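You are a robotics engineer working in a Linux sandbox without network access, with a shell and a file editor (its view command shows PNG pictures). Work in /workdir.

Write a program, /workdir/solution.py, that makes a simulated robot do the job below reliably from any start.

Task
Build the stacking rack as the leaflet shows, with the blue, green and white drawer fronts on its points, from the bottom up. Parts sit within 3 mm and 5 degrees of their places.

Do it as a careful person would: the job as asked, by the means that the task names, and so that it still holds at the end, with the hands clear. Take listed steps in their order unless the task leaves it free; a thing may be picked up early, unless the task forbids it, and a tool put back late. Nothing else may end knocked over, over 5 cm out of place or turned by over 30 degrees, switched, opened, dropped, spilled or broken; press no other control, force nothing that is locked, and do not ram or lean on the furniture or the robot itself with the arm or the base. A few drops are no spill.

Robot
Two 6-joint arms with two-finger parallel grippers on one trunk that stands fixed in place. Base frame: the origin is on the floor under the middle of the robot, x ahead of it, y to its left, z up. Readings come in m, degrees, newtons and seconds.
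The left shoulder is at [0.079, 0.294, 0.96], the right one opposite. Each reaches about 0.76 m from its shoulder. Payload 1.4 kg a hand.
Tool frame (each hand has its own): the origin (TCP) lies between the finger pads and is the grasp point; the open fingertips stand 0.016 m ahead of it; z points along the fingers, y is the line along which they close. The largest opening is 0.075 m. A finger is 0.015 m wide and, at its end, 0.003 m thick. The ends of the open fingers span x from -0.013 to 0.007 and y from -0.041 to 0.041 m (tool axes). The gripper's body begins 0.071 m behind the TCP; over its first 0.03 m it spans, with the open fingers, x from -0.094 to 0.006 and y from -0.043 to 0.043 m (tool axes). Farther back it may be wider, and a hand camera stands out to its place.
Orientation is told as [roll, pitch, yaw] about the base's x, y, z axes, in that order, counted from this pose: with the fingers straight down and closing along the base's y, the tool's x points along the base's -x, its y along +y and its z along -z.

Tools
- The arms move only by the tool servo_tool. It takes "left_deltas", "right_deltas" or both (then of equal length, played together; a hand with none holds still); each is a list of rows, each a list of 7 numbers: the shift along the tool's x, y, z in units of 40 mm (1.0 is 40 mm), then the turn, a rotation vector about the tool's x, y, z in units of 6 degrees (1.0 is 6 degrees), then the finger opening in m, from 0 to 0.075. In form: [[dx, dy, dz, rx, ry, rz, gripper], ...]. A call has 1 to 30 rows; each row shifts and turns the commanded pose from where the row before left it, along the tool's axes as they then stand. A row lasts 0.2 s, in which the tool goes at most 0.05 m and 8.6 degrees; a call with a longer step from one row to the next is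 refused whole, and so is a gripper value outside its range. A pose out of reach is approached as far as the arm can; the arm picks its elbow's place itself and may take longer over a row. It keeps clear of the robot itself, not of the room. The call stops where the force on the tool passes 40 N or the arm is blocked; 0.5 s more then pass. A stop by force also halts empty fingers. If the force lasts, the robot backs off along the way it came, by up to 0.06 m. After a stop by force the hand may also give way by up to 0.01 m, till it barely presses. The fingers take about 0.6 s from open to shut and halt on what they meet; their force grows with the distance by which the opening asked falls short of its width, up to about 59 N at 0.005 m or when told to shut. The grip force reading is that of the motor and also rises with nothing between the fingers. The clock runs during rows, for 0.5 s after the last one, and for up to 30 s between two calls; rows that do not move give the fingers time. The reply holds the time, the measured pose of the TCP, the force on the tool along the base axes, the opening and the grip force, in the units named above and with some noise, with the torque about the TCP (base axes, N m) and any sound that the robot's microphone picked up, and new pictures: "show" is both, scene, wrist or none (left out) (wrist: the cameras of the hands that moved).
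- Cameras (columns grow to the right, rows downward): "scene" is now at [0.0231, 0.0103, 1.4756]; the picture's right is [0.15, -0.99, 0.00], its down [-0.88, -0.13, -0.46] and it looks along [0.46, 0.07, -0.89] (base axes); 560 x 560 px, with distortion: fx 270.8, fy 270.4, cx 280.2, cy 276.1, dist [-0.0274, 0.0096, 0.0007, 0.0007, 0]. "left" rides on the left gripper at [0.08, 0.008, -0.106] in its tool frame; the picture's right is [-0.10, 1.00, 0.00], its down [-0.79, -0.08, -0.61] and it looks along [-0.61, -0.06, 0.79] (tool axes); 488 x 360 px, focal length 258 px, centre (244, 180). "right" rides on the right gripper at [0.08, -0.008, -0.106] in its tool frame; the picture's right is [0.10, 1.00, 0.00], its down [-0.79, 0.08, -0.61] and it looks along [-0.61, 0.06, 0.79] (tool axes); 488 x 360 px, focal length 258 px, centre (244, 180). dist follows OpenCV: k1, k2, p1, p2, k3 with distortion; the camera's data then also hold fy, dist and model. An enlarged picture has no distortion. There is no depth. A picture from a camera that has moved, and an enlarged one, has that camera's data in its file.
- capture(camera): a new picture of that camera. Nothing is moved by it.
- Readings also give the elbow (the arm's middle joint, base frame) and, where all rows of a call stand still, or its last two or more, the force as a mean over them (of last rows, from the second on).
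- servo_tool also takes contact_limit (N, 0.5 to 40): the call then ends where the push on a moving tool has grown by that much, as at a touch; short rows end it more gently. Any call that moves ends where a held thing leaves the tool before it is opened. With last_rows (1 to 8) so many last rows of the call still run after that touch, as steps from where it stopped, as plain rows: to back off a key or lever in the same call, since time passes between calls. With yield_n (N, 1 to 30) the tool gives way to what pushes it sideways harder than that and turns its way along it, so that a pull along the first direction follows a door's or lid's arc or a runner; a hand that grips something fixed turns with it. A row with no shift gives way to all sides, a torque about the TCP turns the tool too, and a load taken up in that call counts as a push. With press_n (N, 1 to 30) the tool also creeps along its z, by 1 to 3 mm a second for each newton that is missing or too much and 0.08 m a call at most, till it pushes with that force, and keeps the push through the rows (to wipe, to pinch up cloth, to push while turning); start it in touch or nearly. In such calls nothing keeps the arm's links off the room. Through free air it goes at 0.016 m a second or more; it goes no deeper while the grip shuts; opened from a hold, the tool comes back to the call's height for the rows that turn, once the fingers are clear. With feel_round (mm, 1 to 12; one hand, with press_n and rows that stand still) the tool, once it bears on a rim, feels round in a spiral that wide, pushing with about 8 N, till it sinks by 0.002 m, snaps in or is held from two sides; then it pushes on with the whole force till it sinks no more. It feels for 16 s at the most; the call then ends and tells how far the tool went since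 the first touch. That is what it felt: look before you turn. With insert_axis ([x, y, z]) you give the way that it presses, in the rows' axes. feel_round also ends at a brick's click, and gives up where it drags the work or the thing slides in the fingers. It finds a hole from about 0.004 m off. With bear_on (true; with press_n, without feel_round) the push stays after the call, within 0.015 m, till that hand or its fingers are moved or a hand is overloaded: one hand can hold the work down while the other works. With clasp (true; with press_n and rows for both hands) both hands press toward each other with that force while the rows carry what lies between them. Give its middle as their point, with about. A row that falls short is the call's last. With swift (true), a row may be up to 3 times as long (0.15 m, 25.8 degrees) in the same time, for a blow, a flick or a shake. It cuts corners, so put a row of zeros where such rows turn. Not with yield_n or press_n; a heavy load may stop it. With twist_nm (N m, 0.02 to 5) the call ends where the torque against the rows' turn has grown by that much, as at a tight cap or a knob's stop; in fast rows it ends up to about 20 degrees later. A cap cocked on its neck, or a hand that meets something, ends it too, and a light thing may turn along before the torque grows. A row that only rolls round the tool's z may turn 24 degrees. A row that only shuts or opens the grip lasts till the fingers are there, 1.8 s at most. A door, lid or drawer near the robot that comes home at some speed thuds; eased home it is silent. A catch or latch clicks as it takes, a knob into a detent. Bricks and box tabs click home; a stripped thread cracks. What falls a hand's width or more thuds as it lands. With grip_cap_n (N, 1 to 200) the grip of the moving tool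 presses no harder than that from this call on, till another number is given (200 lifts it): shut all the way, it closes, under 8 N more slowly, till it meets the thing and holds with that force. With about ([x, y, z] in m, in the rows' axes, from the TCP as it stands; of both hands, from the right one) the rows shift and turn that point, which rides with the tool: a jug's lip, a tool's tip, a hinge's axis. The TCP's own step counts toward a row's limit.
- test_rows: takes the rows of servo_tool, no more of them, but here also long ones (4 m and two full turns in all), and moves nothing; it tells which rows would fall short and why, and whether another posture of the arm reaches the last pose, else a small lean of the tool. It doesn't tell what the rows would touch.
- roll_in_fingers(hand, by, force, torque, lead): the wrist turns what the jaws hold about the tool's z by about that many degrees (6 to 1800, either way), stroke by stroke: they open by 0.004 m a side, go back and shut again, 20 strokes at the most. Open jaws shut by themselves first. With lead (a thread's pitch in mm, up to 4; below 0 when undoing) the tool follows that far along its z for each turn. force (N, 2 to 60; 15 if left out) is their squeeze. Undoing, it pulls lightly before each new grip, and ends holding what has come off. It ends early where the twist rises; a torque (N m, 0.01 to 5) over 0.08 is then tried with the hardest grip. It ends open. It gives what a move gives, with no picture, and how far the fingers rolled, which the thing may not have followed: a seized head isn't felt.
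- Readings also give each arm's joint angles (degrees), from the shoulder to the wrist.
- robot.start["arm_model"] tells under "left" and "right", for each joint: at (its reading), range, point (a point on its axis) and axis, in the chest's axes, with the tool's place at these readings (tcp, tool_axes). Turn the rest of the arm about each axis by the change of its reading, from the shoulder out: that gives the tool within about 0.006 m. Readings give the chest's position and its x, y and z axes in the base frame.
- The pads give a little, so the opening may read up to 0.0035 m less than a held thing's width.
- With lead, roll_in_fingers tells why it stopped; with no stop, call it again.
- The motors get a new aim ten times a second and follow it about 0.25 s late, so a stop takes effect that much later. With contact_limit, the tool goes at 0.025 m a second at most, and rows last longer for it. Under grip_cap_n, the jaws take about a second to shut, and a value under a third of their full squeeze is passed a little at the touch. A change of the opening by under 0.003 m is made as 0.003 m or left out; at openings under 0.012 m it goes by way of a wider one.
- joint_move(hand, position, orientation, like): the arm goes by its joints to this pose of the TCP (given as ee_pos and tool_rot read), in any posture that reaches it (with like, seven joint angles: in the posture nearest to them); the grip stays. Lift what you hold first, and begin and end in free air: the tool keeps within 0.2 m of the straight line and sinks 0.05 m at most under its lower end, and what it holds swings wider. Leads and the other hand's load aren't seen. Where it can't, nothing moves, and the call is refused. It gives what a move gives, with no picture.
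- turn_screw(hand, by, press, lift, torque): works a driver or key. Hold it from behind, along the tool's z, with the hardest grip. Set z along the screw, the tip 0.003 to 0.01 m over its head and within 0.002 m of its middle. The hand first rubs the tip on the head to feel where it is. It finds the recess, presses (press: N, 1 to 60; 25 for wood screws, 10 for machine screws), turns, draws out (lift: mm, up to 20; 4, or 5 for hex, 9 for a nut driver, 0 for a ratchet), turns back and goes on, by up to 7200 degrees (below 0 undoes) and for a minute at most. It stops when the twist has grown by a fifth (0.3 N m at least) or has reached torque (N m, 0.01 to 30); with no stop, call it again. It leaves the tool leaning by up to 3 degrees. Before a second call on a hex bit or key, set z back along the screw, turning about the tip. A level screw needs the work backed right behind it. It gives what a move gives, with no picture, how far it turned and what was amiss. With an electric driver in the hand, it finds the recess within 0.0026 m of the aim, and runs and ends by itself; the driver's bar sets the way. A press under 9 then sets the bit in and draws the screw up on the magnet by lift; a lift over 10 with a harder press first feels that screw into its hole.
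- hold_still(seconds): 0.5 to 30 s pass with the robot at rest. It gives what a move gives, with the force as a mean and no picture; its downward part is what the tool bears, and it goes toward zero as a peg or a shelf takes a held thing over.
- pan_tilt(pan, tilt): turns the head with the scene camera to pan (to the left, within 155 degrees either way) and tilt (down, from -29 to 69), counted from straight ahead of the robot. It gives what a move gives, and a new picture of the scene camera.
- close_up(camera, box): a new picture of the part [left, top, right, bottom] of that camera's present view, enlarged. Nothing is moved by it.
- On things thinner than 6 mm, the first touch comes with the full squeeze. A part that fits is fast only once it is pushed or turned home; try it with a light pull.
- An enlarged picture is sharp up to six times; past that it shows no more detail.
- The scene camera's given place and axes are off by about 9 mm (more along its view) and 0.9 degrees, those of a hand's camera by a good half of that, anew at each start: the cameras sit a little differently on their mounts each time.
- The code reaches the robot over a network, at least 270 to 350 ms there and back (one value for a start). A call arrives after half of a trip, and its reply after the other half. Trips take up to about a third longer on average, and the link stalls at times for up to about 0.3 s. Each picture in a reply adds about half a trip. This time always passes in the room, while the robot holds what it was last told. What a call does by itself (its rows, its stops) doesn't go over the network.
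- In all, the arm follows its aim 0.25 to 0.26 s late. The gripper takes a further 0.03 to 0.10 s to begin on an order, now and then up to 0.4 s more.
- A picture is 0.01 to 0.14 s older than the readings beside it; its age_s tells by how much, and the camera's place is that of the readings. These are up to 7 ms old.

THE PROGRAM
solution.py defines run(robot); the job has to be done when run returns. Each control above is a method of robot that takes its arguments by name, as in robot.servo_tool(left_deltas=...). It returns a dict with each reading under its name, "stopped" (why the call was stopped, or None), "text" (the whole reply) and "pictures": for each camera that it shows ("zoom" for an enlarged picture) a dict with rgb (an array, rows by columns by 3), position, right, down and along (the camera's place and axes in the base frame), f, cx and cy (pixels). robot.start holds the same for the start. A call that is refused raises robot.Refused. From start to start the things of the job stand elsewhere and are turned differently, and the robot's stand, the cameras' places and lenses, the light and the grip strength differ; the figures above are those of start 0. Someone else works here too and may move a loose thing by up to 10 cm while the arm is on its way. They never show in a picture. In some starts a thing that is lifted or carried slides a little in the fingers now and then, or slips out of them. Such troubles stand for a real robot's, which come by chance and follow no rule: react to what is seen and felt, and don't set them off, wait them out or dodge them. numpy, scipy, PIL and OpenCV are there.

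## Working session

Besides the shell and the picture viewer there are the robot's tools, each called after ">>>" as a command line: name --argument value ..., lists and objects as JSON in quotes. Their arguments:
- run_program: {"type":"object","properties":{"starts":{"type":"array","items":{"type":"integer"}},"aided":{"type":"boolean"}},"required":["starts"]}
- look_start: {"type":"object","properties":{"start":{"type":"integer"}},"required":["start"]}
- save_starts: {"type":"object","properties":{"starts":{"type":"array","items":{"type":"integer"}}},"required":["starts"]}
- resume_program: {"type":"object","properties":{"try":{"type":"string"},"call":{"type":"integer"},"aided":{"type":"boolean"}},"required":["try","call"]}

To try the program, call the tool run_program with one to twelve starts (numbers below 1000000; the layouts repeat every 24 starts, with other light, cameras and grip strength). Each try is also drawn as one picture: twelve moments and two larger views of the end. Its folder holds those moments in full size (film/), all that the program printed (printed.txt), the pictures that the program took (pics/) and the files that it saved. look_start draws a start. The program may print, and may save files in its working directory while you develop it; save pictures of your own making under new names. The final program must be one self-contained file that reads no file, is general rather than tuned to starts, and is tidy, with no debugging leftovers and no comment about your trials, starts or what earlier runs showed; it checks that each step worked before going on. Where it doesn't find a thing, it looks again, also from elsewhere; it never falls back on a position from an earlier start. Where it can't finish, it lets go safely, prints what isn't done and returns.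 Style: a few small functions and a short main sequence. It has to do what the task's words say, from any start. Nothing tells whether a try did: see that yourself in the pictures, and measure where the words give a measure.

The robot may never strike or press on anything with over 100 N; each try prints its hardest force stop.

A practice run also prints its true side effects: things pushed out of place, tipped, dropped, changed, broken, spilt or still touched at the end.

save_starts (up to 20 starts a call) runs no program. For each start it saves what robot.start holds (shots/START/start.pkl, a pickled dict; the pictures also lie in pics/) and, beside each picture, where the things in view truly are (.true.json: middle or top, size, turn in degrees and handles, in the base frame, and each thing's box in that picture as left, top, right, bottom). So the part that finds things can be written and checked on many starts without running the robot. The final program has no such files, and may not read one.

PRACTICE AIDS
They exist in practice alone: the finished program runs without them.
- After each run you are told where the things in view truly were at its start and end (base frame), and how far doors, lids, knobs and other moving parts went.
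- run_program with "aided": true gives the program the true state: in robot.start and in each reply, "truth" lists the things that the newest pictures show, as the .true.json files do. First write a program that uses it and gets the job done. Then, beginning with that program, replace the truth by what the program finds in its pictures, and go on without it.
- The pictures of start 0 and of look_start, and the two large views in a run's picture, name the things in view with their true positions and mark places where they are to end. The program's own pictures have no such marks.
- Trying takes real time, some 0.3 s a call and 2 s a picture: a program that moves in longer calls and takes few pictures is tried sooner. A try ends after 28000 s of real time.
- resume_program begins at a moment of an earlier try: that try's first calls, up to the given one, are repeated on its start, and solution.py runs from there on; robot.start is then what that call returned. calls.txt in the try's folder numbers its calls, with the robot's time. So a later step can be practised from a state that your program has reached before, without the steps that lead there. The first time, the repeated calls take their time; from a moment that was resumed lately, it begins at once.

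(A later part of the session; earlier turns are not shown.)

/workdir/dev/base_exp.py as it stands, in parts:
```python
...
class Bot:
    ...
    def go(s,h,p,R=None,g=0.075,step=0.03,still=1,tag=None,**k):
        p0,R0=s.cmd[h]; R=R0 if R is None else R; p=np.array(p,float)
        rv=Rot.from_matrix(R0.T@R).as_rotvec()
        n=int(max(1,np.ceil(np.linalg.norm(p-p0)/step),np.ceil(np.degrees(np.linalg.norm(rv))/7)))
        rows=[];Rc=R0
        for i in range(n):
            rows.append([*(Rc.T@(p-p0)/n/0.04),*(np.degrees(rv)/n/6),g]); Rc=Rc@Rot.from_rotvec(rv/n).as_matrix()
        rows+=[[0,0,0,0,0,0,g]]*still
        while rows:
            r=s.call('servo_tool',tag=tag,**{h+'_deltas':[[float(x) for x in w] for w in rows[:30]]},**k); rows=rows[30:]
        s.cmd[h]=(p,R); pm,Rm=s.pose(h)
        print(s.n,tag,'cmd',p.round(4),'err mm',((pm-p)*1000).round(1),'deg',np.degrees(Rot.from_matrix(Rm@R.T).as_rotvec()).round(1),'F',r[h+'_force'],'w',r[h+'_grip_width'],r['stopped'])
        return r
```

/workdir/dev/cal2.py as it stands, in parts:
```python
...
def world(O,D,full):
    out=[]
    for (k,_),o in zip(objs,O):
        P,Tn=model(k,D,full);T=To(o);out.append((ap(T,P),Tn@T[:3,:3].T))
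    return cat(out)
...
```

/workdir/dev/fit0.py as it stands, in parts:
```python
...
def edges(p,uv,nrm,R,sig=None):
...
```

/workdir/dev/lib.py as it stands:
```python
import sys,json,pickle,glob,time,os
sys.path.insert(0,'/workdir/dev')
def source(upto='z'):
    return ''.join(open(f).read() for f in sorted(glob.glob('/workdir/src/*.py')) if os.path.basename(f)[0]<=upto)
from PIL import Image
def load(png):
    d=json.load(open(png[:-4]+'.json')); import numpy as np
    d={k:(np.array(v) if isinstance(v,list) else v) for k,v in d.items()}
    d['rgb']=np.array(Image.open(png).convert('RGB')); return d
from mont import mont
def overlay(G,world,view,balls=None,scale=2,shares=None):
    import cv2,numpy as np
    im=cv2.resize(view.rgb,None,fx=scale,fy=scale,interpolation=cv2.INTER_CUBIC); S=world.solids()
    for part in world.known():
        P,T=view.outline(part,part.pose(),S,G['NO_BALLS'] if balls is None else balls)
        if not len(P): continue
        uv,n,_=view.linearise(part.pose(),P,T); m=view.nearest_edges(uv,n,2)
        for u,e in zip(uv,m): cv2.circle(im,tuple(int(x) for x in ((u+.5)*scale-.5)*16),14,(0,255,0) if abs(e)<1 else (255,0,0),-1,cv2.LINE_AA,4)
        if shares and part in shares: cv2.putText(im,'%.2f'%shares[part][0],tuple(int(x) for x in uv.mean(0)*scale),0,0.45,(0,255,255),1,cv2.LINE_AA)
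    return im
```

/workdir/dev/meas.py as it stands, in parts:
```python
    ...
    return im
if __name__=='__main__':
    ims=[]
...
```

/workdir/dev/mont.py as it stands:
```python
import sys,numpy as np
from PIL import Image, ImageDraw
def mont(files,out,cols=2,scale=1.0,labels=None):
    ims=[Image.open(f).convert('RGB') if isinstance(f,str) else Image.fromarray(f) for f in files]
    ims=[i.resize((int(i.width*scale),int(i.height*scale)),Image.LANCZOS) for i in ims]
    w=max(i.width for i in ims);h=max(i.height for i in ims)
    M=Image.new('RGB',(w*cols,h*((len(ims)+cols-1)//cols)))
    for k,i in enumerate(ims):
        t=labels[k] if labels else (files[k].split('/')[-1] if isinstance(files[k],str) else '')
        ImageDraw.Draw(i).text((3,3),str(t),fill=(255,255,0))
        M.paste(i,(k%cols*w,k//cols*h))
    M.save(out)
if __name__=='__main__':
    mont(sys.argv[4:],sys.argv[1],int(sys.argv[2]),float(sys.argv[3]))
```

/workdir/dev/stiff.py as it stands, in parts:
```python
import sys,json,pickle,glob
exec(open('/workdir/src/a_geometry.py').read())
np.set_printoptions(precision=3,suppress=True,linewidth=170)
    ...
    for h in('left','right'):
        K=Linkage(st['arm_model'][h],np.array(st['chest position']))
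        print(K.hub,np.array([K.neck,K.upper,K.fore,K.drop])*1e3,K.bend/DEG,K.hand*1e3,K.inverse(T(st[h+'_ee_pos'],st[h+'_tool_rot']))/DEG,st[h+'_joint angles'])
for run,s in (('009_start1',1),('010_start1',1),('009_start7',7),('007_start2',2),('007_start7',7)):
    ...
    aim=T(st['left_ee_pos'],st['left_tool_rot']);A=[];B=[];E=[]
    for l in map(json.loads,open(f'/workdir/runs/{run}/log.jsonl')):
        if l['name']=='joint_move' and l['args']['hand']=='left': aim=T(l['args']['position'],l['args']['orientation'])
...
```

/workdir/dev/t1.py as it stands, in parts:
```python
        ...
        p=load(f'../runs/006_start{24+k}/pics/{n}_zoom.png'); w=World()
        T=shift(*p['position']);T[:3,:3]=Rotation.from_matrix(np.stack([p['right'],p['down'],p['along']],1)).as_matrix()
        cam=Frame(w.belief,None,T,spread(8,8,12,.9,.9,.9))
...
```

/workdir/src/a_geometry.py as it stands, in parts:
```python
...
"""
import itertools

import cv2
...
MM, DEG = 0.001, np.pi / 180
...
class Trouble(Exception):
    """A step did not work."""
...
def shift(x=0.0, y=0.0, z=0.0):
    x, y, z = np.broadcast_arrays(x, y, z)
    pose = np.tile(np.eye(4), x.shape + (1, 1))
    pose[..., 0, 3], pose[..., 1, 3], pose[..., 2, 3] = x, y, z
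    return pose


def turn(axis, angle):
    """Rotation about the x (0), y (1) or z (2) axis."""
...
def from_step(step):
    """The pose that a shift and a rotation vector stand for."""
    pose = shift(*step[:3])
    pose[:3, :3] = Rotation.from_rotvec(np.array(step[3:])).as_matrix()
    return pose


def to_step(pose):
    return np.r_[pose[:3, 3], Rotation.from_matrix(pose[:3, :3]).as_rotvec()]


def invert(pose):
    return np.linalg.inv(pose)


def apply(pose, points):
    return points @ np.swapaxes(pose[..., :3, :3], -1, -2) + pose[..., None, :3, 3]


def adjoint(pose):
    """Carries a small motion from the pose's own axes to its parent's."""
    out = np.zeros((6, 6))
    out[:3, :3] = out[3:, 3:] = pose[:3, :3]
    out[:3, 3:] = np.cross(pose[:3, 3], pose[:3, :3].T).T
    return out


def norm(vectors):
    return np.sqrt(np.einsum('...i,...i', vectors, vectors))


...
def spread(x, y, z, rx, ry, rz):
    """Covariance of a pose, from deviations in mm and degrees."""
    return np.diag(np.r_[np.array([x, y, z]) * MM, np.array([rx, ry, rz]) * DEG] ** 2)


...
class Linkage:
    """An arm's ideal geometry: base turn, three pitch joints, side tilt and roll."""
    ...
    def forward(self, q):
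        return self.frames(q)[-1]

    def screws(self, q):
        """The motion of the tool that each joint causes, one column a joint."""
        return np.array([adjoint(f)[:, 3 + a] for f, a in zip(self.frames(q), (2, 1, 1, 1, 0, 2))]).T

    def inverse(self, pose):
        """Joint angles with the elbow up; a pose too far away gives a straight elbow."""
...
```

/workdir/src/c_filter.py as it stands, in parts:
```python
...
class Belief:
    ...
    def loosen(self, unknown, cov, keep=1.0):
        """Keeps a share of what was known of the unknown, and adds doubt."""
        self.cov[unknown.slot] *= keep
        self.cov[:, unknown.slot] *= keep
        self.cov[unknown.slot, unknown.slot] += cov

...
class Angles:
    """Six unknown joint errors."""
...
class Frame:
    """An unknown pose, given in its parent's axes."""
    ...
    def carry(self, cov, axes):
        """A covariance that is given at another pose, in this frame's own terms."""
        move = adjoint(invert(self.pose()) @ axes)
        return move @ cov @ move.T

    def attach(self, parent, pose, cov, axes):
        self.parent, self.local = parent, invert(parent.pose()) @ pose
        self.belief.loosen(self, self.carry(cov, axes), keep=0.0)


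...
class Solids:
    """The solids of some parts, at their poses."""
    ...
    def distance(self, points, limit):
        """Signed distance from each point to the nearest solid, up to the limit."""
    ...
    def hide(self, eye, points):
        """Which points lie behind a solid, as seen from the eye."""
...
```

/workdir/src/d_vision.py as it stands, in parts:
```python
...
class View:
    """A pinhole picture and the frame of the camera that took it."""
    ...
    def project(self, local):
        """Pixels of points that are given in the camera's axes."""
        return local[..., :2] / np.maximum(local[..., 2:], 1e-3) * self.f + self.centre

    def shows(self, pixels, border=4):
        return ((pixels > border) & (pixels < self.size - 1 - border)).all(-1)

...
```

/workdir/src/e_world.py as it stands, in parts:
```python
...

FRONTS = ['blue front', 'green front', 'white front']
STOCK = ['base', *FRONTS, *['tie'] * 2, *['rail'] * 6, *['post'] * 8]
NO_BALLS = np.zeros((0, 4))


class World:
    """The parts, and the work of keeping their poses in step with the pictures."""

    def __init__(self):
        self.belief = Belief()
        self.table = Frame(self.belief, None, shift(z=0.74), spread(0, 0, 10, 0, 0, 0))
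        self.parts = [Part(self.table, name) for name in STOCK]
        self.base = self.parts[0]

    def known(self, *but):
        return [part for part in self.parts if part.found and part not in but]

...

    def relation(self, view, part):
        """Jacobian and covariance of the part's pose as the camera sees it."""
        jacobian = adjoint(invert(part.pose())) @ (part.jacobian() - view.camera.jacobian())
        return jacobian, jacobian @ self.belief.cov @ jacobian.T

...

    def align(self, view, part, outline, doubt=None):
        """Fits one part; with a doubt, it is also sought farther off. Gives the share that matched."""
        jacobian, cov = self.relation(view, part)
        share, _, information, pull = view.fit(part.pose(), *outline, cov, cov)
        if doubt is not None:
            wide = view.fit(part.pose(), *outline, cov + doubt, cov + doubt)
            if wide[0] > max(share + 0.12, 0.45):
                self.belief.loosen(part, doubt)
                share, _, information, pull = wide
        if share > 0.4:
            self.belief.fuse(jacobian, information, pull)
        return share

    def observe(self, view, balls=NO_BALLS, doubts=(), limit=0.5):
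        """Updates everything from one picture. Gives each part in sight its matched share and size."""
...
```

View /workdir/v/a.png

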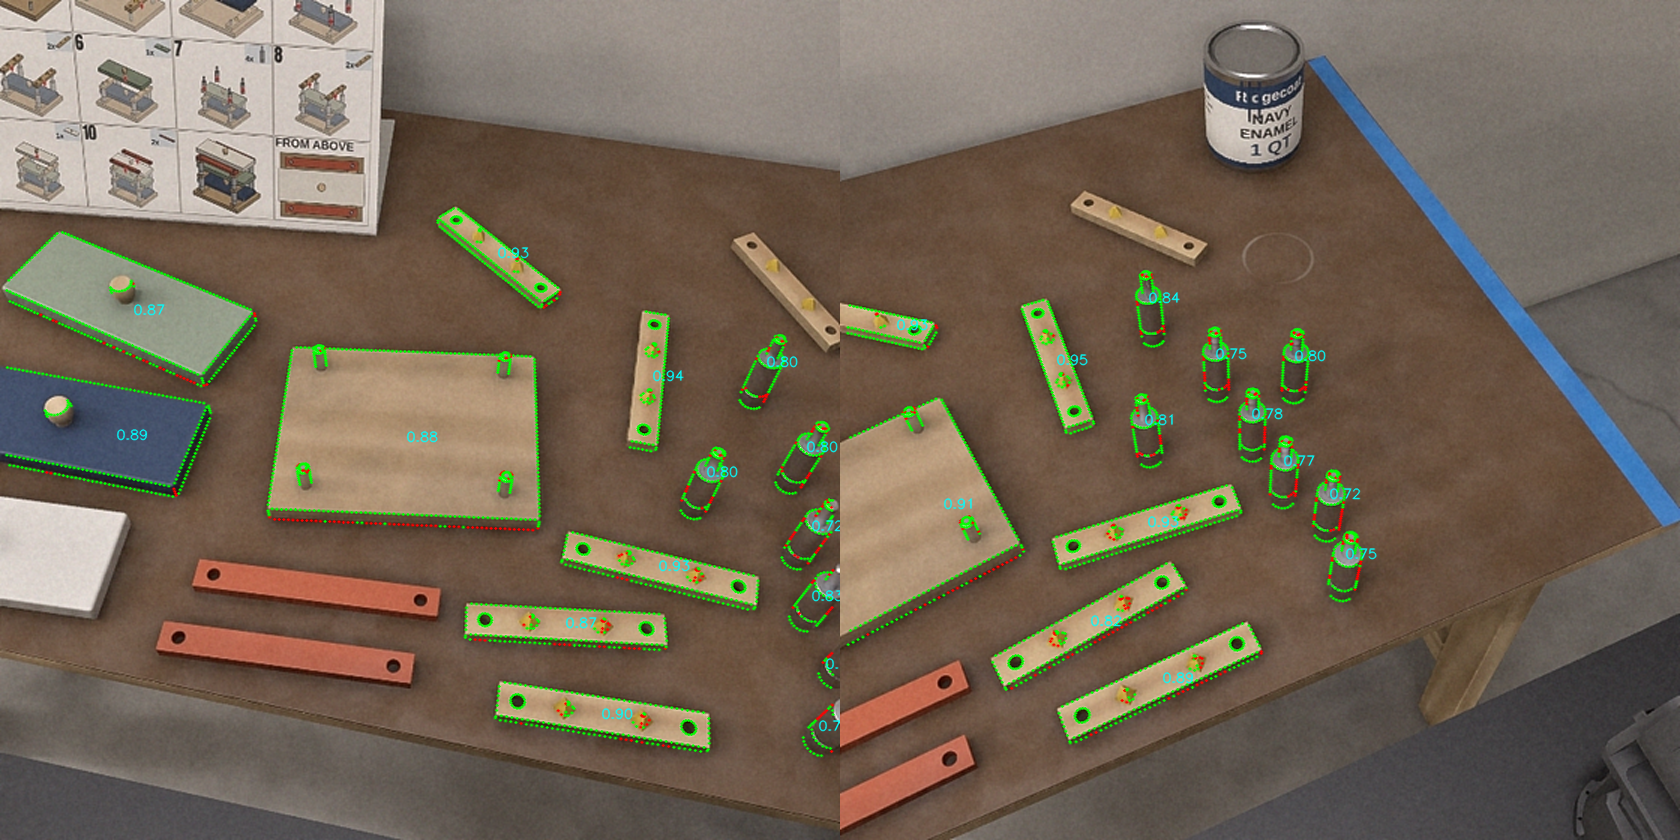

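```bash
cd /workdir; cat > src/f_survey.py <<'E'


# ---------------------------------------------------------------- finding things from above

CELL = 3 * MM
GRID = np.stack(np.meshgrid(np.arange(0.12, 1.05, CELL), np.arange(-0.75, 1.1, CELL), indexing='ij'), -1)
WOOD, STEEL = (0.55, -0.07, 0.05), (0.45, -0.45, -0.01)
# Tint against the table (light, red over blue, green); length, width and height of that face; poses.
LOOKS = {
    'base': [(WOOD, (230, 176, 18), [np.eye(4)])],
    'blue front': [((-0.05, -0.89, -0.03), (240, 90, 18), [np.eye(4)])],
    'green front': [((0.52, -0.38, 0.10), (240, 90, 18), [np.eye(4)])],
    'white front': [((0.90, -0.42, 0.01), (240, 90, 18), [np.eye(4)])],
    'tie': [((0.17, 0.50, -0.17), (200, 25, 10), [np.eye(4)])],
    'rail': [(WOOD, (158, 26, 10), [np.eye(4)])],
    'post': [(STEEL, (20, 20, 62), [np.eye(4)])],
}


def cells(points):
    """Index of the grid cells under the points."""
    index = np.round((points[..., :2] - GRID[0, 0]) / CELL).astype(int)
    return tuple(np.moveaxis(np.clip(index, 0, np.array(GRID.shape[:2]) - 1), -1, 0))


def top_view(view, height):
    """The picture laid on a level plane, as tints against the table; NaN outside the picture."""
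    local = apply(invert(view.camera.pose()), np.dstack([GRID, np.full(GRID.shape[:2], height)]).reshape(-1, 3))
    pixels = view.project(local).reshape(GRID.shape).astype(np.float32)
    light = np.log(cv2.remap(cv2.GaussianBlur(view.rgb, (0, 0), 0.8), pixels, None, cv2.INTER_LINEAR) + np.float32(1))
    tints = light @ np.array([[1 / 3, 1, -0.5], [1 / 3, 0, 1], [1 / 3, -1, -0.5]], np.float32)
    tints[~view.shows(pixels)] = np.nan
    middle = tints[(np.abs(GRID - [0.55, 0.15]) < [0.25, 0.55]).all(-1)]
    return tints - np.nanmedian(middle[middle[:, 1] >= np.nanpercentile(middle[:, 1], 25)], 0)


def likeness(tints, tint):
    return np.nan_to_num(np.exp(-0.5 * norm((tints - np.float32(tint)) / np.float32([0.2, 0.15, 0.06])) ** 4 / 2))


def patches(likely, length, width):
    """Places and headings at which a patch of that size stands out, the clearest first."""
    half = np.array([length, width]) * MM / 2 / CELL
    steps = np.arange(-int(norm(half + 3)), int(norm(half + 3)) + 1)
    offsets = np.stack(np.meshgrid(steps, steps, indexing='ij'), -1)
    best, headings = np.zeros_like(likely), np.zeros_like(likely)
    for heading in np.arange(0, 180, 4 if length > width else 180) * DEG:
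        beyond = np.abs(offsets @ turn(2, heading)[:2, :2]) - half
        beyond = beyond.max(-1) if length > width else norm(offsets) - half[0]
        inside, rim = beyond < 0, (beyond > 0.8) & (beyond < 3)
        score = cv2.filter2D(likely, -1, (inside / inside.sum() - rim / rim.sum()).astype(np.float32))
        headings[score > best] = heading
        best = np.maximum(best, score)
    while best.max() > 0.3:
        cell = np.unravel_index(best.argmax(), best.shape)
        place = shift(*GRID[cell]) @ turn(2, headings[cell])
        yield place
        best[(np.abs((GRID - GRID[cell]) @ place[:2, :2]) < np.maximum(half * CELL * 0.8, 0.012)).all(-1)] = 0


def detect(world, view, name, balls=NO_BALLS):
    """Seeks the missing parts of that name by their colour, and takes those whose edges fit."""
    missing = [part for part in world.parts if part.name == name and not part.found]
    for tint, (length, width, height), rests in LOOKS[name]:
        if not missing:
            return
        top = world.table.pose()[2, 3]
        places = patches(likeness(top_view(view, top + height * MM), tint), length, width)
        for place in itertools.islice(places, 24):
            part, solids, place = missing[0], world.solids(), world.table.pose() @ place
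            if solids.distance(apply(place, np.array([[0, 0, 4 * MM]])), 0.1)[0] < 0:
                continue
            fits = [try_pose(world, view, part, place, rest, balls) for rest in rests]
            share, pose = max(fits, key=lambda fit: fit[0])
            if share > 0.55:
                part.attach(world.table, pose, spread(20, 20, 0.1, 0.05, 0.05, 5), place)
                missing.pop(0).found = True
                world.align(view, part, view.outline(part, pose, world.solids(), balls), near=True)
                if not missing:
                    return


def try_pose(world, view, part, place, rest, balls):
    """How well the part fits at about that place, and where exactly."""
    pose = place @ rest
    part.attach(world.table, pose, spread(4, 4, 0.1, 0.05, 0.05, 3), place)
    solids = Solids((other, other.pose()) for other in [part, *world.known()])
    outline = view.outline(part, pose, solids, balls)
    if len(outline[0]) < 30:
        return 0.0, pose
    cov = part.carry(spread(4, 4, 0.1, 0.05, 0.05, 3), place)
    share, step = view.fit(pose, *outline, world.relation(view, part)[1], cov)[:2]
    step = adjoint(rest) @ step
    return share, place @ shift(*step[:2]) @ turn(2, step[5]) @ rest


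def map_table(world, view):
    """Maps how far each spot is from the table's edges and from tall things that are not parts."""
    top = world.table.pose()[2, 3]
    light, red, green = np.moveaxis(np.nan_to_num(top_view(view, top), nan=9), -1, 0)
    bare = (np.abs(light + 0.1) < 0.45) & (np.abs(red) < 0.2) & (np.abs(green) < 0.08)
    points = np.dstack([GRID, np.full(GRID.shape[:2], top + MM)]).reshape(-1, 3)
    covered = world.solids().hide(view.camera.pose()[:3, 3], points).reshape(bare.shape)
    usual = bare | (cv2.dilate(covered.astype(np.uint8), np.ones((7, 7))) > 0)
    wide = cv2.morphologyEx(cv2.medianBlur(usual.astype(np.uint8), 5), cv2.MORPH_OPEN, np.ones((25, 25)))
    labels = cv2.connectedComponents(wide)[1]
    corners = cv2.boxPoints(cv2.minAreaRect(cv2.findNonZero((labels == labels[cells(world.base.pose()[:3, 3])]).astype(np.uint8))))
    table = cv2.fillConvexPoly(np.zeros_like(wide), corners.round().astype(np.int32), 1)
    strange = cv2.morphologyEx(cv2.medianBlur(table & ~usual, 5), cv2.MORPH_OPEN, np.ones((13, 13)))
    world.inland = cv2.distanceTransform(table, cv2.DIST_L2, 5) * CELL
    world.leeway = cv2.distanceTransform(1 - strange, cv2.DIST_L2, 5).clip(0, 100) * CELL


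def head_view(robot, world, camera=None):
    """One sharp picture of the table, pieced together from enlarged pictures of the head camera."""
    tiles = [robot.close_up(camera='scene', box=[u, v, u + 190, v + 190])['pictures']['zoom']
             for v in (90, 275) for u in (0, 185, 370)]
    f, middle = tiles[1]['f'], np.array([900.0, 600.0])
    rgb = np.zeros((1200, 1800, 3), np.uint8)
    for tile in tiles:
        scale = f / tile['f']
        warp = np.c_[scale * np.eye(2), middle - 0.5 - scale * (np.array([tile['cx'], tile['cy']]) - 0.5)]
        cv2.warpAffine(tile['rgb'], warp, rgb.shape[1::-1], rgb, cv2.INTER_LINEAR, cv2.BORDER_TRANSPARENT)
    camera = camera or Frame(world.belief, None, camera_pose(tiles[1]), spread(9, 9, 15, 1, 1, 1))
    return View(dict(rgb=rgb, f=f, cx=middle[0], cy=middle[1]), camera)


def camera_pose(picture):
    pose = shift(*picture['position'])
    pose[:3, :3] = Rotation.from_matrix(np.stack([picture[key] for key in ('right', 'down', 'along')], 1)).as_matrix()
    return pose
E
python3 - <<'E'
import re
s=open('/workdir/src/e_world.py').read()
s=s.replace('''    def align(self, view, part, outline, doubt=None):''','''    def align(self, view, part, outline, doubt=None, near=False):''')
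s=s.replace('''share, _, information, pull = view.fit(part.pose(), *outline, cov, cov)''','''share, _, information, pull = view.fit(part.pose(), *outline, cov, spread(2, 2, 2, 1, 1, 1) if near else cov)''')
s=s.replace('''        self.base = self.parts[0]
''','''        self.base = self.parts[0]
        self.inland = self.leeway = None
''')
s=s.replace('''    def relation(self''','''    def clearance(self, balls, solids):
        """The gap around each ball: to the table, to the solids, and to tall strange things."""
        centres, radii = balls[..., :3], balls[..., 3]
        height = centres[..., 2] - self.table.pose()[2, 3]
        strange = np.hypot(self.leeway[cells(centres)] - 8 * MM, np.maximum(height - 0.35, 0))
        return np.minimum(np.minimum(height, strange), solids.distance(centres, 0.07)) - radii

    def relation(self''')
open('/workdir/src/e_world.py','w').write(s)
E
cat > src/g_arm.py <<'E'


# ---------------------------------------------------------------- the arms

STIFFNESS = np.array([80, 80, 80, 10, 10, 10.0])            # N m a radian
FRICTION = np.array([0.08, 0.28, 0.3, 0.15, 0.12, 0.12]) * DEG  # how far a joint trails its aim
DRIFT = np.diag((np.array([0.15, 0.15, 0.2, 0.25, 0.25, 0.25]) * DEG) ** 2)
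WEIGHTS = {'front': 2.6, 'post': 0.6, 'rail': 0.25, 'tie': 0.3, 'base': 0.0}  # N


def ball_row(a, b, radius):
    """Balls that fill the space between two centres (mm)."""
    count = 1 + int(np.ceil(norm(np.subtract(b, a)) / (1.4 * radius)))
    return np.c_[np.linspace(a, b, count), np.full(count, radius)] * MM


FINGER = np.concatenate([ball_row((6.5 - r, r, z), (back + r, r, z), r) for z, back, r in (
    (14.3, -6.5, 1.7), (10.5, -10, 2.2), (5.5, -14, 2.9), (-1, -19, 3.7), (-9, -26, 4.9), (-19, -36, 6.5),
    (-32, -52, 9.5), (-50, -92, 14))])
HAND = np.concatenate([*(ball_row((-6, y, -77), (-85, y, -77), 14) for y in (-33, -11, 11, 33)),
                       ball_row((-44, 0, -110), (-44, 0, -175), 30), ball_row((-85, -15, -97), (-85, 15, -97), 15),
                       ball_row((-5, 0, -122), (65, 0, -122), 9), ball_row((86, -8, -122), (86, 8, -122), 15)])
LINKS = {2: ball_row((0, 0, 0), (0, 0, 252), 38),
         3: np.r_[ball_row((-45, 0, 74), (-80, 0, 74), 32), ball_row((-45, 0, 30), (-45, 0, 30), 35)]}


def place_balls(poses, balls):
    centres = apply(poses, balls[:, :3])
    return np.concatenate([centres, np.broadcast_to(balls[:, 3:], centres.shape[:-1] + (1,))], -1)


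def hand_balls(opening):
    finger = FINGER + [0, opening / 2, 0, 0]
    return np.r_[finger, finger * [1, -1, 1, 1], HAND]


class Arm:
    """One arm: where its tool truly is, and how to bring it somewhere.

    Joint angles are those of the readings; poses are true ones.
    """

    def __init__(self, robot, world, side):
        self.robot, self.world, self.side, self.held = robot, world, side, None
        belief, start = world.belief, robot.start
        self.linkage = Linkage(start['arm_model'][side], np.array(start['chest position']))
        self.root = Frame(belief, None, np.eye(4), spread(2, 2, 2, 0.1, 0.1, 0.1))
        self.offset, self.drift = Angles(belief, np.eye(6) * (2.5 * DEG) ** 2), Angles(belief, DRIFT)
        self.aim = self.reading(start)
        self.q, self.width = self.linkage.inverse(self.aim), start[side + '_grip_width']
        self.opening, self.sag, self.way = self.width, np.zeros(6), np.zeros(6)
        mount = invert(self.aim) @ camera_pose(start['pictures'][side])
        self.camera = Frame(belief, self, mount, spread(4, 4, 5, 0.7, 0.7, 0.7))
        self.home = np.array([90 if side == 'left' else -90, -10, 70, 80, 0, 0]) * DEG

    def reading(self, reply):
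        pose = shift(*reply[self.side + '_ee_pos'])
        pose[:3, :3] = Rotation.from_euler('xyz', reply[self.side + '_tool_rot'], degrees=True).as_matrix()
        return pose @ turn(1, np.pi)

    def true(self, q):
        return q + self.offset.value + self.drift.value

    def pose(self, q=None):
        return self.root.pose() @ self.linkage.forward(self.true(self.q if q is None else q))

    def jacobian(self):
        out = self.root.jacobian()
        out[:, self.offset.slot] = out[:, self.drift.slot] = adjoint(self.root.pose()) @ self.linkage.screws(self.true(self.q))
        return out

    def joints(self, poses):
        return self.linkage.inverse(invert(self.root.pose()) @ poses) - self.true(0)

    def room(self, q):
        """The angle that is left to the nearest joint limit, or to a nearly straight elbow."""
        straight = np.minimum(q, self.true(q))[..., 2] - self.linkage.bend - 10 * DEG
        return np.minimum(np.minimum(q - self.linkage.low, self.linkage.high - q).min(-1), straight)

    def balls(self, q, opening, load=NO_BALLS):
        """The space that the arm takes up, with a load that is given in the tool's axes."""
        frames = [self.root.pose() @ frame for frame in self.linkage.frames(self.true(q))]
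        return np.concatenate([place_balls(frames[-1], np.r_[hand_balls(opening), load]),
                               *(place_balls(frames[link], balls) for link, balls in LINKS.items())], -2)

    def droop(self, q):
        """How far the held part's weight bends each joint."""
        if not self.held:
            return np.zeros(6)
        force, centre = WEIGHTS[self.held.kind] * Z, (self.pose(q) @ self.held.local)[:3, 3]
        return self.linkage.screws(self.true(q)).T @ np.r_[force, np.cross(centre, force)] / STIFFNESS

    def drive(self, path, opening=None, rest=1, show=False, learn=True):
        """Follows joint angles row by row, making up for friction and sag. Gives the reply."""
        self.opening = self.opening if opening is None else opening
        rows, last = [], self.q
        for q in path:
            self.way = np.where(np.abs(q - last) > 0.02 * DEG, np.sign(q - last), self.way)
            last, bent = q, q + self.way * FRICTION + self.sag + self.droop(q)
            aim = self.linkage.forward(np.clip(bent, self.linkage.low + 3 * DEG * np.eye(6)[2], self.linkage.high))
            while norm(to_step(invert(self.aim) @ aim)) > 1e-6:
                step = to_step(invert(self.aim) @ aim)
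                step /= np.ceil(max(norm(step[:3]) / 0.048, norm(step[3:]) / (8.3 * DEG)))
                rows.append([*(step[:3] / 0.04), *(step[3:] / (6 * DEG)), self.opening])
                self.aim = self.aim @ from_step(step)
        rows += [[0, 0, 0, 0, 0, 0, self.opening]] * max(rest, not rows)
        for first in range(0, len(rows), 30):
            deltas = {self.side + '_deltas': np.array(rows[first:first + 30], float).tolist()}
            reply = self.robot.servo_tool(**deltas, show='wrist' if show and first + 30 >= len(rows) else 'none')
            self.sense(reply)
            if reply['stopped']:
                self.regain(reply)
                raise Trouble(f"the {self.side} arm was stopped: {reply['stopped']}")
        if learn and len(path):
            self.sag = np.clip(self.sag + last - self.q, -3 * DEG, 3 * DEG)
        return reply

    def sense(self, reply):
        q = self.linkage.inverse(self.reading(reply))
        keep = np.exp(-np.abs(q - self.q).max() / (30 * DEG) - 0.01)
        self.drift.value *= keep
        self.world.belief.loosen(self.drift, (1 - keep ** 2) * DRIFT, keep)
        self.q, self.width = q, reply[self.side + '_grip_width']

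    def regain(self, reply):
        """After a stop the robot's aim is unknown, so it is set to where the tool stands."""
        self.aim, self.sag = self.reading(reply), np.zeros(6)
        self.sense(self.robot.joint_move(hand=self.side, position=reply[self.side + '_ee_pos'],
                                         orientation=reply[self.side + '_tool_rot']))

    def line(self, goal, step):
        """Joint angles that take the tool straight to the goal."""
        start = self.pose()
        way = to_step(invert(start) @ goal)
        count = int(np.ceil(max(norm(way[:3]) / step, norm(way[3:]) / (4 * DEG), 1e-6)))
        return self.joints(np.array([start @ from_step(way * (i + 1) / count) for i in range(count)]))

    def sweep(self, a, b, step=0.035):
        """Joint angles that lead evenly from one posture to another."""
        poses = self.linkage.forward(np.linspace(a, b, 6))
        steps = np.array([to_step(invert(one) @ other) for one, other in zip(poses, poses[1:])])
        count = int(np.ceil(5 * max(norm(steps[:, :3]).max(), 0.3 * norm(steps[:, 3:]).max(), 1e-6) / step))
        return np.linspace(a, b, count + 1)[1:]

    def route(self, goal, opening):
        """A path to the goal's joint angles that keeps clear of everything."""
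        solids, load = self.world.solids(self.held), NO_BALLS
        if self.held:
            load = apply(self.held.local, self.held.edges[::3, :3])
            load = np.c_[load, np.full(len(load), MM)]
        ends = self.pose(np.array([self.q, goal]))[:, :3, 3]

        def blocked(a, b):
            path = self.sweep(a, b, 0.015)
            away = norm(self.pose(path)[:, None, :3, 3] - ends).min(1)
            gaps = self.world.clearance(self.balls(path, opening, load), solids).min(1)
            return (gaps < np.minimum(0.022, 0.35 * away - 2 * MM)).any()

        def stations(q):
            out = turn(2, q[0])[:3, 0]
            moves = [up * Z - back * out for up in (0, 0.03, 0.06, 0.1, 0.15, 0.21) for back in (0, 0.06, 0.14)]
            found = self.joints(shift(*np.transpose(moves)) @ self.pose(q))
            found = np.clip(found, self.linkage.low + 12 * DEG * np.eye(6)[2] + 3 * DEG, self.linkage.high - 3 * DEG)
            return [(norm(move), other if move.any() else q) for move, other in zip(moves, found)]

        legs = {}
        for (_, a), (_, b) in sorted(itertools.product(stations(self.q), stations(goal)), key=lambda ab: ab[0][0] + ab[1][0]):
            pairs = [(self.q, a), (b, goal), (a, b)]
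            if not any(legs.setdefault(np.r_[pair].tobytes(), None) if legs.get(np.r_[pair].tobytes()) is not None
                       else legs.__setitem__(np.r_[pair].tobytes(), blocked(*pair)) or legs[np.r_[pair].tobytes()] for pair in pairs):
                return np.concatenate([self.sweep(self.q, a), self.sweep(a, b), self.sweep(b, goal)])
        raise Trouble(f'the {self.side} arm has no clear path')

    def travel(self, goal, opening=None, show=False):
        widest = max(self.width, opening or 0)
        return self.drive(self.route(goal, widest), opening, rest=2, show=show)

    def look(self, reply, doubts=(), limit=0.5):
        """Brings the world up to date with the hand camera's picture in the reply."""
        view = View(reply['pictures'][self.side], self.camera)
        balls = place_balls(self.pose(), np.r_[hand_balls(self.width)[:2 * len(FINGER) + 24]])
        return self.world.observe(view, balls, doubts, limit)
E
python3 - <<'E'
s=open('/workdir/src/g_arm.py').read()
a=s.index("        legs = {}\n"); b=s.index("        raise Trouble(f'the {self.side} arm has no clear path')")
s=s[:a]+'''        for (_, a), (_, b) in sorted(itertools.product(stations(self.q), stations(goal)), key=lambda ab: ab[0][0] + ab[1][0]):
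            if not any(blocked(tuple(one), tuple(other)) for one, other in ((self.q, a), (b, goal), (a, b))):
                return np.concatenate([self.sweep(self.q, a), self.sweep(a, b), self.sweep(b, goal)])
'''+s[b:]
s=s.replace("        def blocked(a, b):","        @functools.cache\n        def blocked(a, b):")
open('/workdir/src/g_arm.py','w').write(s)
s=open('/workdir/src/a_geometry.py').read()
s=s.replace("import itertools\n","import functools\nimport itertools\n")
open('/workdir/src/a_geometry.py','w').write(s)
E
cat > dev/t2.py <<'E'
from lib import *
exec(source('g'))
np.set_printoptions(precision=2,suppress=True,linewidth=170)
st=pickle.load(open('../shots/0/start.pkl','rb'))
class R: start=st
w=World();a=Arm(R,w,'left');print(len(FINGER),len(HAND),a.pose(a.home), a.camera.local*1e3)
for k in (1,9,11):
    for n in ('004','006','008'):
        p=load(f'../runs/006_start{24+k}/pics/{n}_zoom.png'); w=World()
        cam=Frame(w.belief,None,camera_pose(p),spread(9,9,15,1,1,1));v=View(p,cam);t0=time.time()
        for name in LOOKS: detect(w,v,name)
        sh=w.observe(v,limit=2)
        print(k,n,'%.1f s'%(time.time()-t0),' '.join('%s %.2f'%(a.name[:4],b[0]) for a,b in sh.items()))
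        t=top_view(v,0.755)
        for a in sh:
            if a.name in('tie','white front'): print('   ',a.name,t[cells(apply(a.pose(),np.array([[.05,0,0]])))])
E
cd dev; python3 t2.py
```

```text
40 39 [[-0.   -1.    0.    0.06]
 [-0.77  0.    0.64  0.58]
 [-0.64  0.   -0.77  1.18]
 [ 0.    0.    0.    1.  ]] [[ -96.8  -786.48 -609.98   79.84]
 [ 995.3   -75.45  -60.66    7.29]
 [   1.68 -612.99  790.09 -106.51]
 [   0.      0.      0.   1000.  ]]
1 004 3.2 s base 0.86 blue 0.93 gree 0.90 tie 0.94 whit 0.96 post 0.60 post 0.60 post 0.59 post 0.55
    tie [[ 0.28  0.38 -0.15]]
    white front [[ 0.83 -0.4  -0.01]]
1 006 3.3 s base 0.86 rail 0.94 rail 0.92 rail 0.92 tie 0.95 rail 0.77 rail 0.92 gree 0.77 blue 0.92 post 0.78 post 0.79 post 0.75 post 0.79 post 0.80 post 0.77 post 0.62 post 0.56
    tie [[ 0.32  0.37 -0.14]]
1 008 2.9 s rail 0.95 rail 0.92 rail 0.94 rail 0.93 rail 0.90 rail 0.89 post 0.75 post 0.79 post 0.78 post 0.81 post 0.78 post 0.76 post 0.71 post 0.72
9 004 3.1 s gree 0.94 whit 0.95 blue 0.95 tie 0.89 tie 0.98 post 0.55
    white front [[ 0.89 -0.42 -0.  ]]
    tie [[ 0.28  0.42 -0.16]]
    tie [[ 0.26  0.37 -0.16]]
9 006 3.5 s base 0.88 gree 0.88 whit 0.61 blue 0.79 tie 0.95 rail 0.93 rail 0.87 rail 0.90 rail 0.92 rail 0.92 rail 0.94 post 0.80 post 0.82 post 0.80 post 0.55 post 0.71 post 0.76
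    white front [[ 0.65 -0.4   0.01]]
    tie [[ 0.37  0.4  -0.16]]
9 008 3.1 s base 0.54 rail 0.94 rail 0.82 rail 0.88 rail 0.93 rail 0.94 post 0.71 post 0.78 post 0.77 post 0.74 post 0.74 post 0.79 post 0.86 post 0.80
11 004 3.2 s base 0.88 blue 0.92 gree 0.90 tie 0.96 whit 0.96 post 0.52 post 0.49 post 0.60 post 0.52 post 0.57
    tie [[ 0.29  0.39 -0.17]]
    white front [[ 0.89 -0.44  0.  ]]
11 006 3.4 s base 0.89 whit 0.61 rail 0.93 rail 0.85 tie 0.95 rail 0.93 gree 0.88 blue 0.60 rail 0.92 rail 0.92 post 0.81 post 0.77 post 0.74 post 0.79 post 0.79 post 0.78 post 0.80 post 0.76
    white front [[ 0.38 -0.07  0.03]]
    tie [[ 0.33  0.36 -0.15]]
11 008 3.1 s rail 0.93 rail 0.84 rail 0.95 rail 0.93 base 0.75 rail 0.94 rail 0.91 post 0.79 post 0.83 post 0.82 post 0.79 post 0.80 post 0.83 post 0.82 post 0.72
```

```bash
cd /workdir; python3 - <<'E'
s=open('src/f_survey.py').read()
s=s.replace("(0.17, 0.50, -0.17)","(0.28, 0.40, -0.16)")
s=s.replace('''CELL = 3 * MM
GRID = np.stack(np.meshgrid(np.arange(0.12, 1.05, CELL), np.arange(-0.75, 1.1, CELL), indexing='ij'), -1)
''','')
a=s.index("def cells"); b=s.index("def top_view"); cells=s[a:b]; s=s[:a]+s[b:]
s=s.replace('''        places = patches(likeness(top_view(view, top + height * MM), tint), length, width)
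        for place in itertools.islice(places, 24):''','''        likely = likeness(top_view(view, top + height * MM), tint) * (world.inland > 0) * (world.leeway > 0)
        for place in itertools.islice(patches(likely, length, width), 24):''')
open('src/f_survey.py','w').write(s)
s=open('src/e_world.py').read()
s=s.replace('''NO_BALLS = np.zeros((0, 4))

''','''NO_BALLS = np.zeros((0, 4))
CELL = 3 * MM
GRID = np.stack(np.meshgrid(np.arange(0.12, 1.05, CELL), np.arange(-0.75, 1.1, CELL), indexing='ij'), -1)


'''+cells[:-1])
s=s.replace("self.inland = self.leeway = None","self.inland = self.leeway = np.ones(GRID.shape[:2], np.float32)")
open('src/e_world.py','w').write(s)
s=open('src/g_arm.py').read()
s=s.replace("-10, 70, 80, 0, 0","0, 80, 80, 0, 0")
open('src/g_arm.py','w').write(s)
E
cat > src/j_job.py <<'E'


# ---------------------------------------------------------------- the job

# Postures for learning an arm's errors: turn aside, distance, height, pitch, side tilt, roll.
SIGHTS = [(0, 0.30, 0.24, 0, 0, 0), (-20, 0.38, 0.19, 10, 15, 45), (20, 0.38, 0.19, 10, -15, -45),
          (0, 0.48, 0.17, 25, 0, 0), (0, 0.28, 0.15, 20, 0, 0)]


class Job:
    def __init__(self, robot):
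        self.robot, self.world, self.head = robot, World(), None
        self.arms = [Arm(robot, self.world, side) for side in ('left', 'right')]

    def park(self, *but):
        for arm in self.arms:
            if arm not in but and np.abs(arm.q - arm.home).max() > 8 * DEG:
                arm.travel(arm.home)

    def first_survey(self):
        self.park()
        self.robot.pan_tilt(pan=12, tilt=57)
        view = head_view(self.robot, self.world)
        self.head = view.camera
        for name in LOOKS:
            if name == 'post':
                map_table(self.world, view)
            detect(self.world, view, name)
        return view

    def calibrate(self, arm):
        """Looks at the parts from several postures, which tells the arm's and its camera's errors."""
        places = np.array([part.pose()[:2, 3] for part in self.world.known()]) - arm.linkage.hub[:2]
        ahead = np.arctan2(*(places / norm(places)[:, None] ** 4).sum(0)[::-1])
        self.park(arm)
        for aside, distance, height, pitch, tilt, roll in SIGHTS:
            pose = (shift(*arm.linkage.hub[:2], self.world.table.pose()[2, 3] + height) @ turn(2, ahead + aside * DEG)
                    @ shift(distance) @ turn(1, np.pi - pitch * DEG) @ turn(0, tilt * DEG) @ turn(2, roll * DEG))
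            arm.look(arm.travel(arm.joints(pose), show=True), limit=0.7)
E
cat > dev/hooks.py <<'E'


# ======================= development hooks
import pickle as _pk, time as _tm, os as _os, traceback as _tb
np.set_printoptions(precision=2, suppress=True, linewidth=200)
_LOG = open('dev.log', 'w') if not globals().get('REPLAY') else None
def log(*a):
    print('[%d]' % Rec.n, *a, file=_LOG, flush=True)
class Rec:
    n = 0
    def __init__(s, robot):
        s._r = robot; s.start = robot.start; s.Refused = robot.Refused; s.truth = robot.start.get('truth')
        s._f = open('calls.pkl', 'wb') if not globals().get('REPLAY') else None
        s._save('start', {}, robot.start); Rec.me = s
    def _save(s, name, k, r):
        if s._f:
            r = dict(r)
            if 'pictures' in r: r['pictures'] = {c: {a: b for a, b in p.items() if a != 'rgb'} for c, p in r['pictures'].items()}
            _pk.dump((name, k, r), s._f); s._f.flush()
    def __getattr__(s, name):
        def f(**k):
            r = getattr(s._r, name)(**k); Rec.n += 1; s._save(name, k, r); s.last = r
            if r.get('truth'): s.truth = r['truth']
            if r.get('stopped') or 'sound' in r.get('text', ''): log('STOP/SOUND', r.get('stopped'), [l for l in r['text'].split('\n') if 'sound' in l])
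            return r
        return f
_observe = World.observe
def observe(self, view, balls=NO_BALLS, doubts=(), limit=0.5):
    before = view.camera.pose(); held = [p for p in self.known() if isinstance(p.parent, Arm)]; hb = [p.local for p in held]
    out = _observe(self, view, balls, doubts, limit); d = to_step(invert(before) @ view.camera.pose())
    log('  see cam%.1fmm/%.2f' % (norm(d[:3]) / MM, norm(d[3:]) / DEG), ' '.join('%s%s:%.2f/%d' % ('*' * (p in doubts), tag(p), *s) for p, s in out.items()),
        *['inhand %s' % (to_step(invert(b) @ p.local) / [MM, MM, MM, DEG, DEG, DEG]).round(1) for p, b in zip(held, hb)])
    if globals().get('ON_VIEW'): ON_VIEW(self, view, balls, out)
    return out
World.observe = observe
def tag(p): return p.name[:2] + str(p.slot.start // 6 - 1)
E
cat > dev/build.py <<'E'
import sys
from lib import source
s=source()
for f in sys.argv[1:]: s+=open('/workdir/dev/'+f).read()
open('/workdir/solution.py','w').write(s)
E
cat > dev/replay.py <<'E'
"""replay.py RUN [experiment files] ; env SHOW=call numbers, QUIET"""
from lib import *
import numpy as np
class End(BaseException): pass
class Fake:
    class Refused(Exception): pass
    def __init__(s,d):
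        s.d=d;f=open(d+'/calls.pkl','rb');s.calls=[]
        try:
            while 1: s.calls.append(pickle.load(f))
        except (EOFError,pickle.UnpicklingError): pass
        s.n=0;s.start=s.get(0);s.strict=True
    def get(s,n):
        r=dict(s.calls[n][2])
        if r.get('pictures'):
            r['pictures']={c:dict(p,rgb=np.array(Image.open(f'{s.d}/pics/{n:03d}_{c}.png').convert('RGB'))) for c,p in r['pictures'].items()}
        return r
    def __getattr__(s,name):
        def f(**k):
            s.n+=1
            if s.n>=len(s.calls) or s.n>int(os.environ.get('UPTO',1e9)): raise End
            if s.calls[s.n][0]!=name or set(k)!=set(s.calls[s.n][1]) or k.get('show')!=s.calls[s.n][1].get('show'): print('DIVERGED at',s.n,name,s.calls[s.n][0]); raise End
            return s.get(s.n)
        return f
def replay(run,src=None,on_view=None,quiet=False):
    d=glob.glob(f'/workdir/runs/{run}')[0]; G={'REPLAY':True,'ON_VIEW':on_view and (lambda *a:on_view(G,*a))}
    exec(compile(src or open(d+'/solution.py').read(),'solution.py','exec'),G)
    if quiet: G['log']=lambda *a:None
    try: G['run'](Fake(d))
    except End: pass
    return G
if __name__=='__main__':
    show=[int(x) for x in os.environ.get('SHOW','').split()];ims=[];lab=[]
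    if show: os.environ.setdefault('UPTO',str(max(show)))
    def on_view(G,world,view,balls,out):
        if G['Rec'].n in show: ims.append(overlay(G,world,view,balls,float(os.environ.get('SC',1.6)) if view.size[0]<600 else 1,out));lab.append(G['Rec'].n)
    src=source()+''.join(open('/workdir/dev/'+f).read() for f in sys.argv[2:]) if len(sys.argv)>2 else None
    replay(sys.argv[1],src,on_view,bool(os.environ.get('QUIET',show)))
    if ims: mont(ims,'/workdir/v/a.png',min(len(ims),int(os.environ.get('COLS',2))),1,lab)
E
cat > dev/x1.py <<'E'
def run(robot):
    robot=Rec(robot); job=Job(robot); t=_tm.process_time(); w=job.world
    view=job.first_survey(); w.observe(view,limit=2); log('survey cpu',_tm.process_time()-t,'missing',[p.name for p in w.parts if not p.found],'table',w.table.pose()[2,3])
    cv2.imwrite('map.png',np.dstack([np.clip(w.leeway*2000,0,255),np.clip(w.inland*2000,0,255),0*w.inland])[::-1,::-1].astype(np.uint8))
    for arm in job.arms[::-1]:
        job.calibrate(arm); log(arm.side,'offset',arm.offset.value/DEG,'sd',np.sqrt(np.diag(w.belief.cov)[arm.offset.slot])/DEG,'table',w.table.pose()[2,3])
    _pk.dump([(p.name,p.pose()) for p in w.known()],open('layout.pkl','wb')); np.savez_compressed('maps.npz',inland=w.inland,leeway=w.leeway)
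    arm=job.arms[0]; rng=np.random.default_rng(1)
    for r,h,pitch,roll,tilt in ((0.45,0.16,15,20,5),(0.58,0.15,35,-15,-10)):
        goal=shift(0.06,0.3,0.74+h)@turn(2,-0.2)@shift(r)@turn(1,np.pi-pitch*DEG)@turn(0,tilt*DEG)@turn(2,roll*DEG)
        arm.travel(arm.joints(shift(z=0.03)@goal))
        for k in range(4):
            g=shift(*rng.normal(0,0.002,3))@goal
            for i,dz in enumerate((0,0,0,0,-0.006,-0.014,0.02)):
                gg=shift(z=dz)@g; arm.drive(arm.line(gg,0.006 if dz<=0 else 0.02))
                log('err',i,((arm.pose()-gg)[:3,3]/MM).round(1),(to_step(invert(gg)@arm.pose())[3:]/DEG).round(1),'way',arm.way.astype(int),'dq',(arm.q-arm.joints(gg))/DEG,'sag',arm.sag/DEG)
    log('cpu',_tm.process_time()-t)
E
cd dev; python3 build.py hooks.py x1.py
```

```text
(no output)
```

>>> run_program --starts '[50,57]'

```text
start 50: the program ran to its end; ended at 150 s after 78 calls; force stops 0; side effects: none; picture: runs/011_start50/film.png
truly, at the start (base frame, m): rack base middle [0.51, 0.265, 0.764], turned -91.0 degrees; pointed rail middle [0.337, -0.011, 0.751], turned -1.0 degrees; pointed rail middle [0.441, 0.049, 0.751], turned 12.0 degrees; blue slab front middle [0.473, 0.554, 0.761], turned -89.0 degrees; rack post middle [0.451, -0.068, 0.785], turned -108.0 degrees; rack post middle [0.376, -0.139, 0.785], turned -107.0 degrees; rack post middle [0.46, -0.132, 0.785], turned -86.0 degrees; rack post middle [0.602, -0.062, 0.785], turned -119.0 degrees; pointed rail middle [0.702, 0.044, 0.751], turned -6.0 degrees; pointed rail middle [0.503, 0.033, 0.751], turned 2.0 degrees; green slab front middle [0.624, 0.575, 0.761], turned -86.0 degrees; rack post middle [0.297, -0.127, 0.785], turned -103.0 degrees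; rack post middle [0.426, -0.243, 0.785], turned -69.0 degrees; rack post middle [0.626, -0.135, 0.785], turned -101.0 degrees; rack post middle [0.536, -0.209, 0.785], turned -67.0 degrees; pointed rail middle [0.613, 0.054, 0.751], turned -1.0 degrees
truly, at the end (base frame, m): rack base middle [0.51, 0.265, 0.764], turned -91.0 degrees; pointed rail middle [0.337, -0.011, 0.751], turned -1.0 degrees; pointed rail middle [0.441, 0.049, 0.751], turned 12.0 degrees; blue slab front middle [0.473, 0.554, 0.761], turned -89.0 degrees; rack post middle [0.451, -0.068, 0.785], turned -108.0 degrees; rack post middle [0.376, -0.139, 0.785], turned -107.0 degrees; rack post middle [0.46, -0.132, 0.785], turned -86.0 degrees; rack post middle [0.602, -0.062, 0.785], turned -119.0 degrees; pointed rail middle [0.702, 0.044, 0.751], turned -6.0 degrees; pointed rail middle [0.503, 0.033, 0.751], turned 2.0 degrees; green slab front middle [0.624, 0.575, 0.761], turned -86.0 degrees; rack post middle [0.297, -0.127, 0.785], turned -103.0 degrees; rack post middle [0.426, -0.243, 0.785], turned -69.0 degrees; rack post middle [0.626, -0.135, 0.785], turned -101.0 degrees; rack post middle [0.536, -0.209, 0.785], turned -67.0 degrees; pointed rail middle [0.613, 0.054, 0.751], turned -1.0 degrees

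start 57: the program crashed; ended at 63 s after 19 calls; force stops 0; side effects: none; picture: runs/011_start57/film.png
truly, at the start (base frame, m): rack base middle [0.519, 0.113, 0.764], turned -81.0 degrees; pointed rail middle [0.3, -0.081, 0.751], turned 3.0 degrees; pointed rail middle [0.365, -0.046, 0.751], turned 8.0 degrees; blue slab front middle [0.465, 0.417, 0.761], turned -91.0 degrees; rack post middle [0.371, -0.256, 0.785], turned -119.0 degrees; rack post middle [0.415, -0.236, 0.785], turned -79.0 degrees; rack post middle [0.5, -0.143, 0.785], turned -86.0 degrees; rack post middle [0.63, -0.194, 0.785], turned -80.0 degrees; pointed rail middle [0.43, -0.117, 0.751], turned -4.0 degrees; pointed rail middle [0.759, 0.069, 0.751], turned 142.0 degrees; green slab front middle [0.614, 0.417, 0.761], turned -106.0 degrees; rack post middle [0.317, -0.244, 0.785], turned -127.0 degrees; rack post middle [0.469, -0.23, 0.785], turned -114.0 degrees; rack post middle [0.543, -0.226, 0.785], turned -74.0 degrees; rack post middle [0.513, -0.291, 0.785], turned -91.0 degrees; pointed rail middle [0.63, -0.096, 0.751], turned 89.0 degrees
truly, at the end (base frame, m): rack base middle [0.519, 0.113, 0.764], turned -81.0 degrees; pointed rail middle [0.3, -0.081, 0.751], turned 3.0 degrees; pointed rail middle [0.365, -0.046, 0.751], turned 8.0 degrees; blue slab front middle [0.465, 0.417, 0.761], turned -91.0 degrees; rack post middle [0.371, -0.256, 0.785], turned -119.0 degrees; rack post middle [0.415, -0.236, 0.785], turned -79.0 degrees; rack post middle [0.5, -0.143, 0.785], turned -86.0 degrees; rack post middle [0.63, -0.194, 0.785], turned -80.0 degrees; pointed rail middle [0.43, -0.117, 0.751], turned -4.0 degrees; pointed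 rail middle [0.759, 0.069, 0.751], turned 142.0 degrees; green slab front middle [0.614, 0.417, 0.761], turned -106.0 degrees; rack post middle [0.317, -0.244, 0.785], turned -127.0 degrees; rack post middle [0.469, -0.23, 0.785], turned -114.0 degrees; rack post middle [0.543, -0.226, 0.785], turned -74.0 degrees; rack post middle [0.513, -0.291, 0.785], turned -91.0 degrees; pointed rail middle [0.63, -0.096, 0.751], turned 89.0 degrees
Traceback (most recent call last):
  File "solution.py", line 922, in run
    job.calibrate(arm); log(arm.side,'offset',arm.offset.value/DEG,'sd',np.sqrt(np.diag(w.belief.cov)[arm.offset.slot])/DEG,'table',w.table.pose()[2,3])
    ~~~~~~~~~~~~~^^^^^
  File "solution.py", line 880, in calibrate
    arm.look(arm.travel(arm.joints(pose), show=True), limit=0.7)
             ~~~~~~~~~~^^^^^^^^^^^^^^^^^^^^^^^^^^^^^
  File "solution.py", line 835, in travel
    return self.drive(self.route(goal, widest), opening, rest=2, show=show)
                      ~~~~~~~~~~^^^^^^^^^^^^^^
  File "solution.py", line 831, in route
    raise Trouble(f'the {self.side} arm has no clear path')
<run_path>.Trouble: the left arm has no clear path
```

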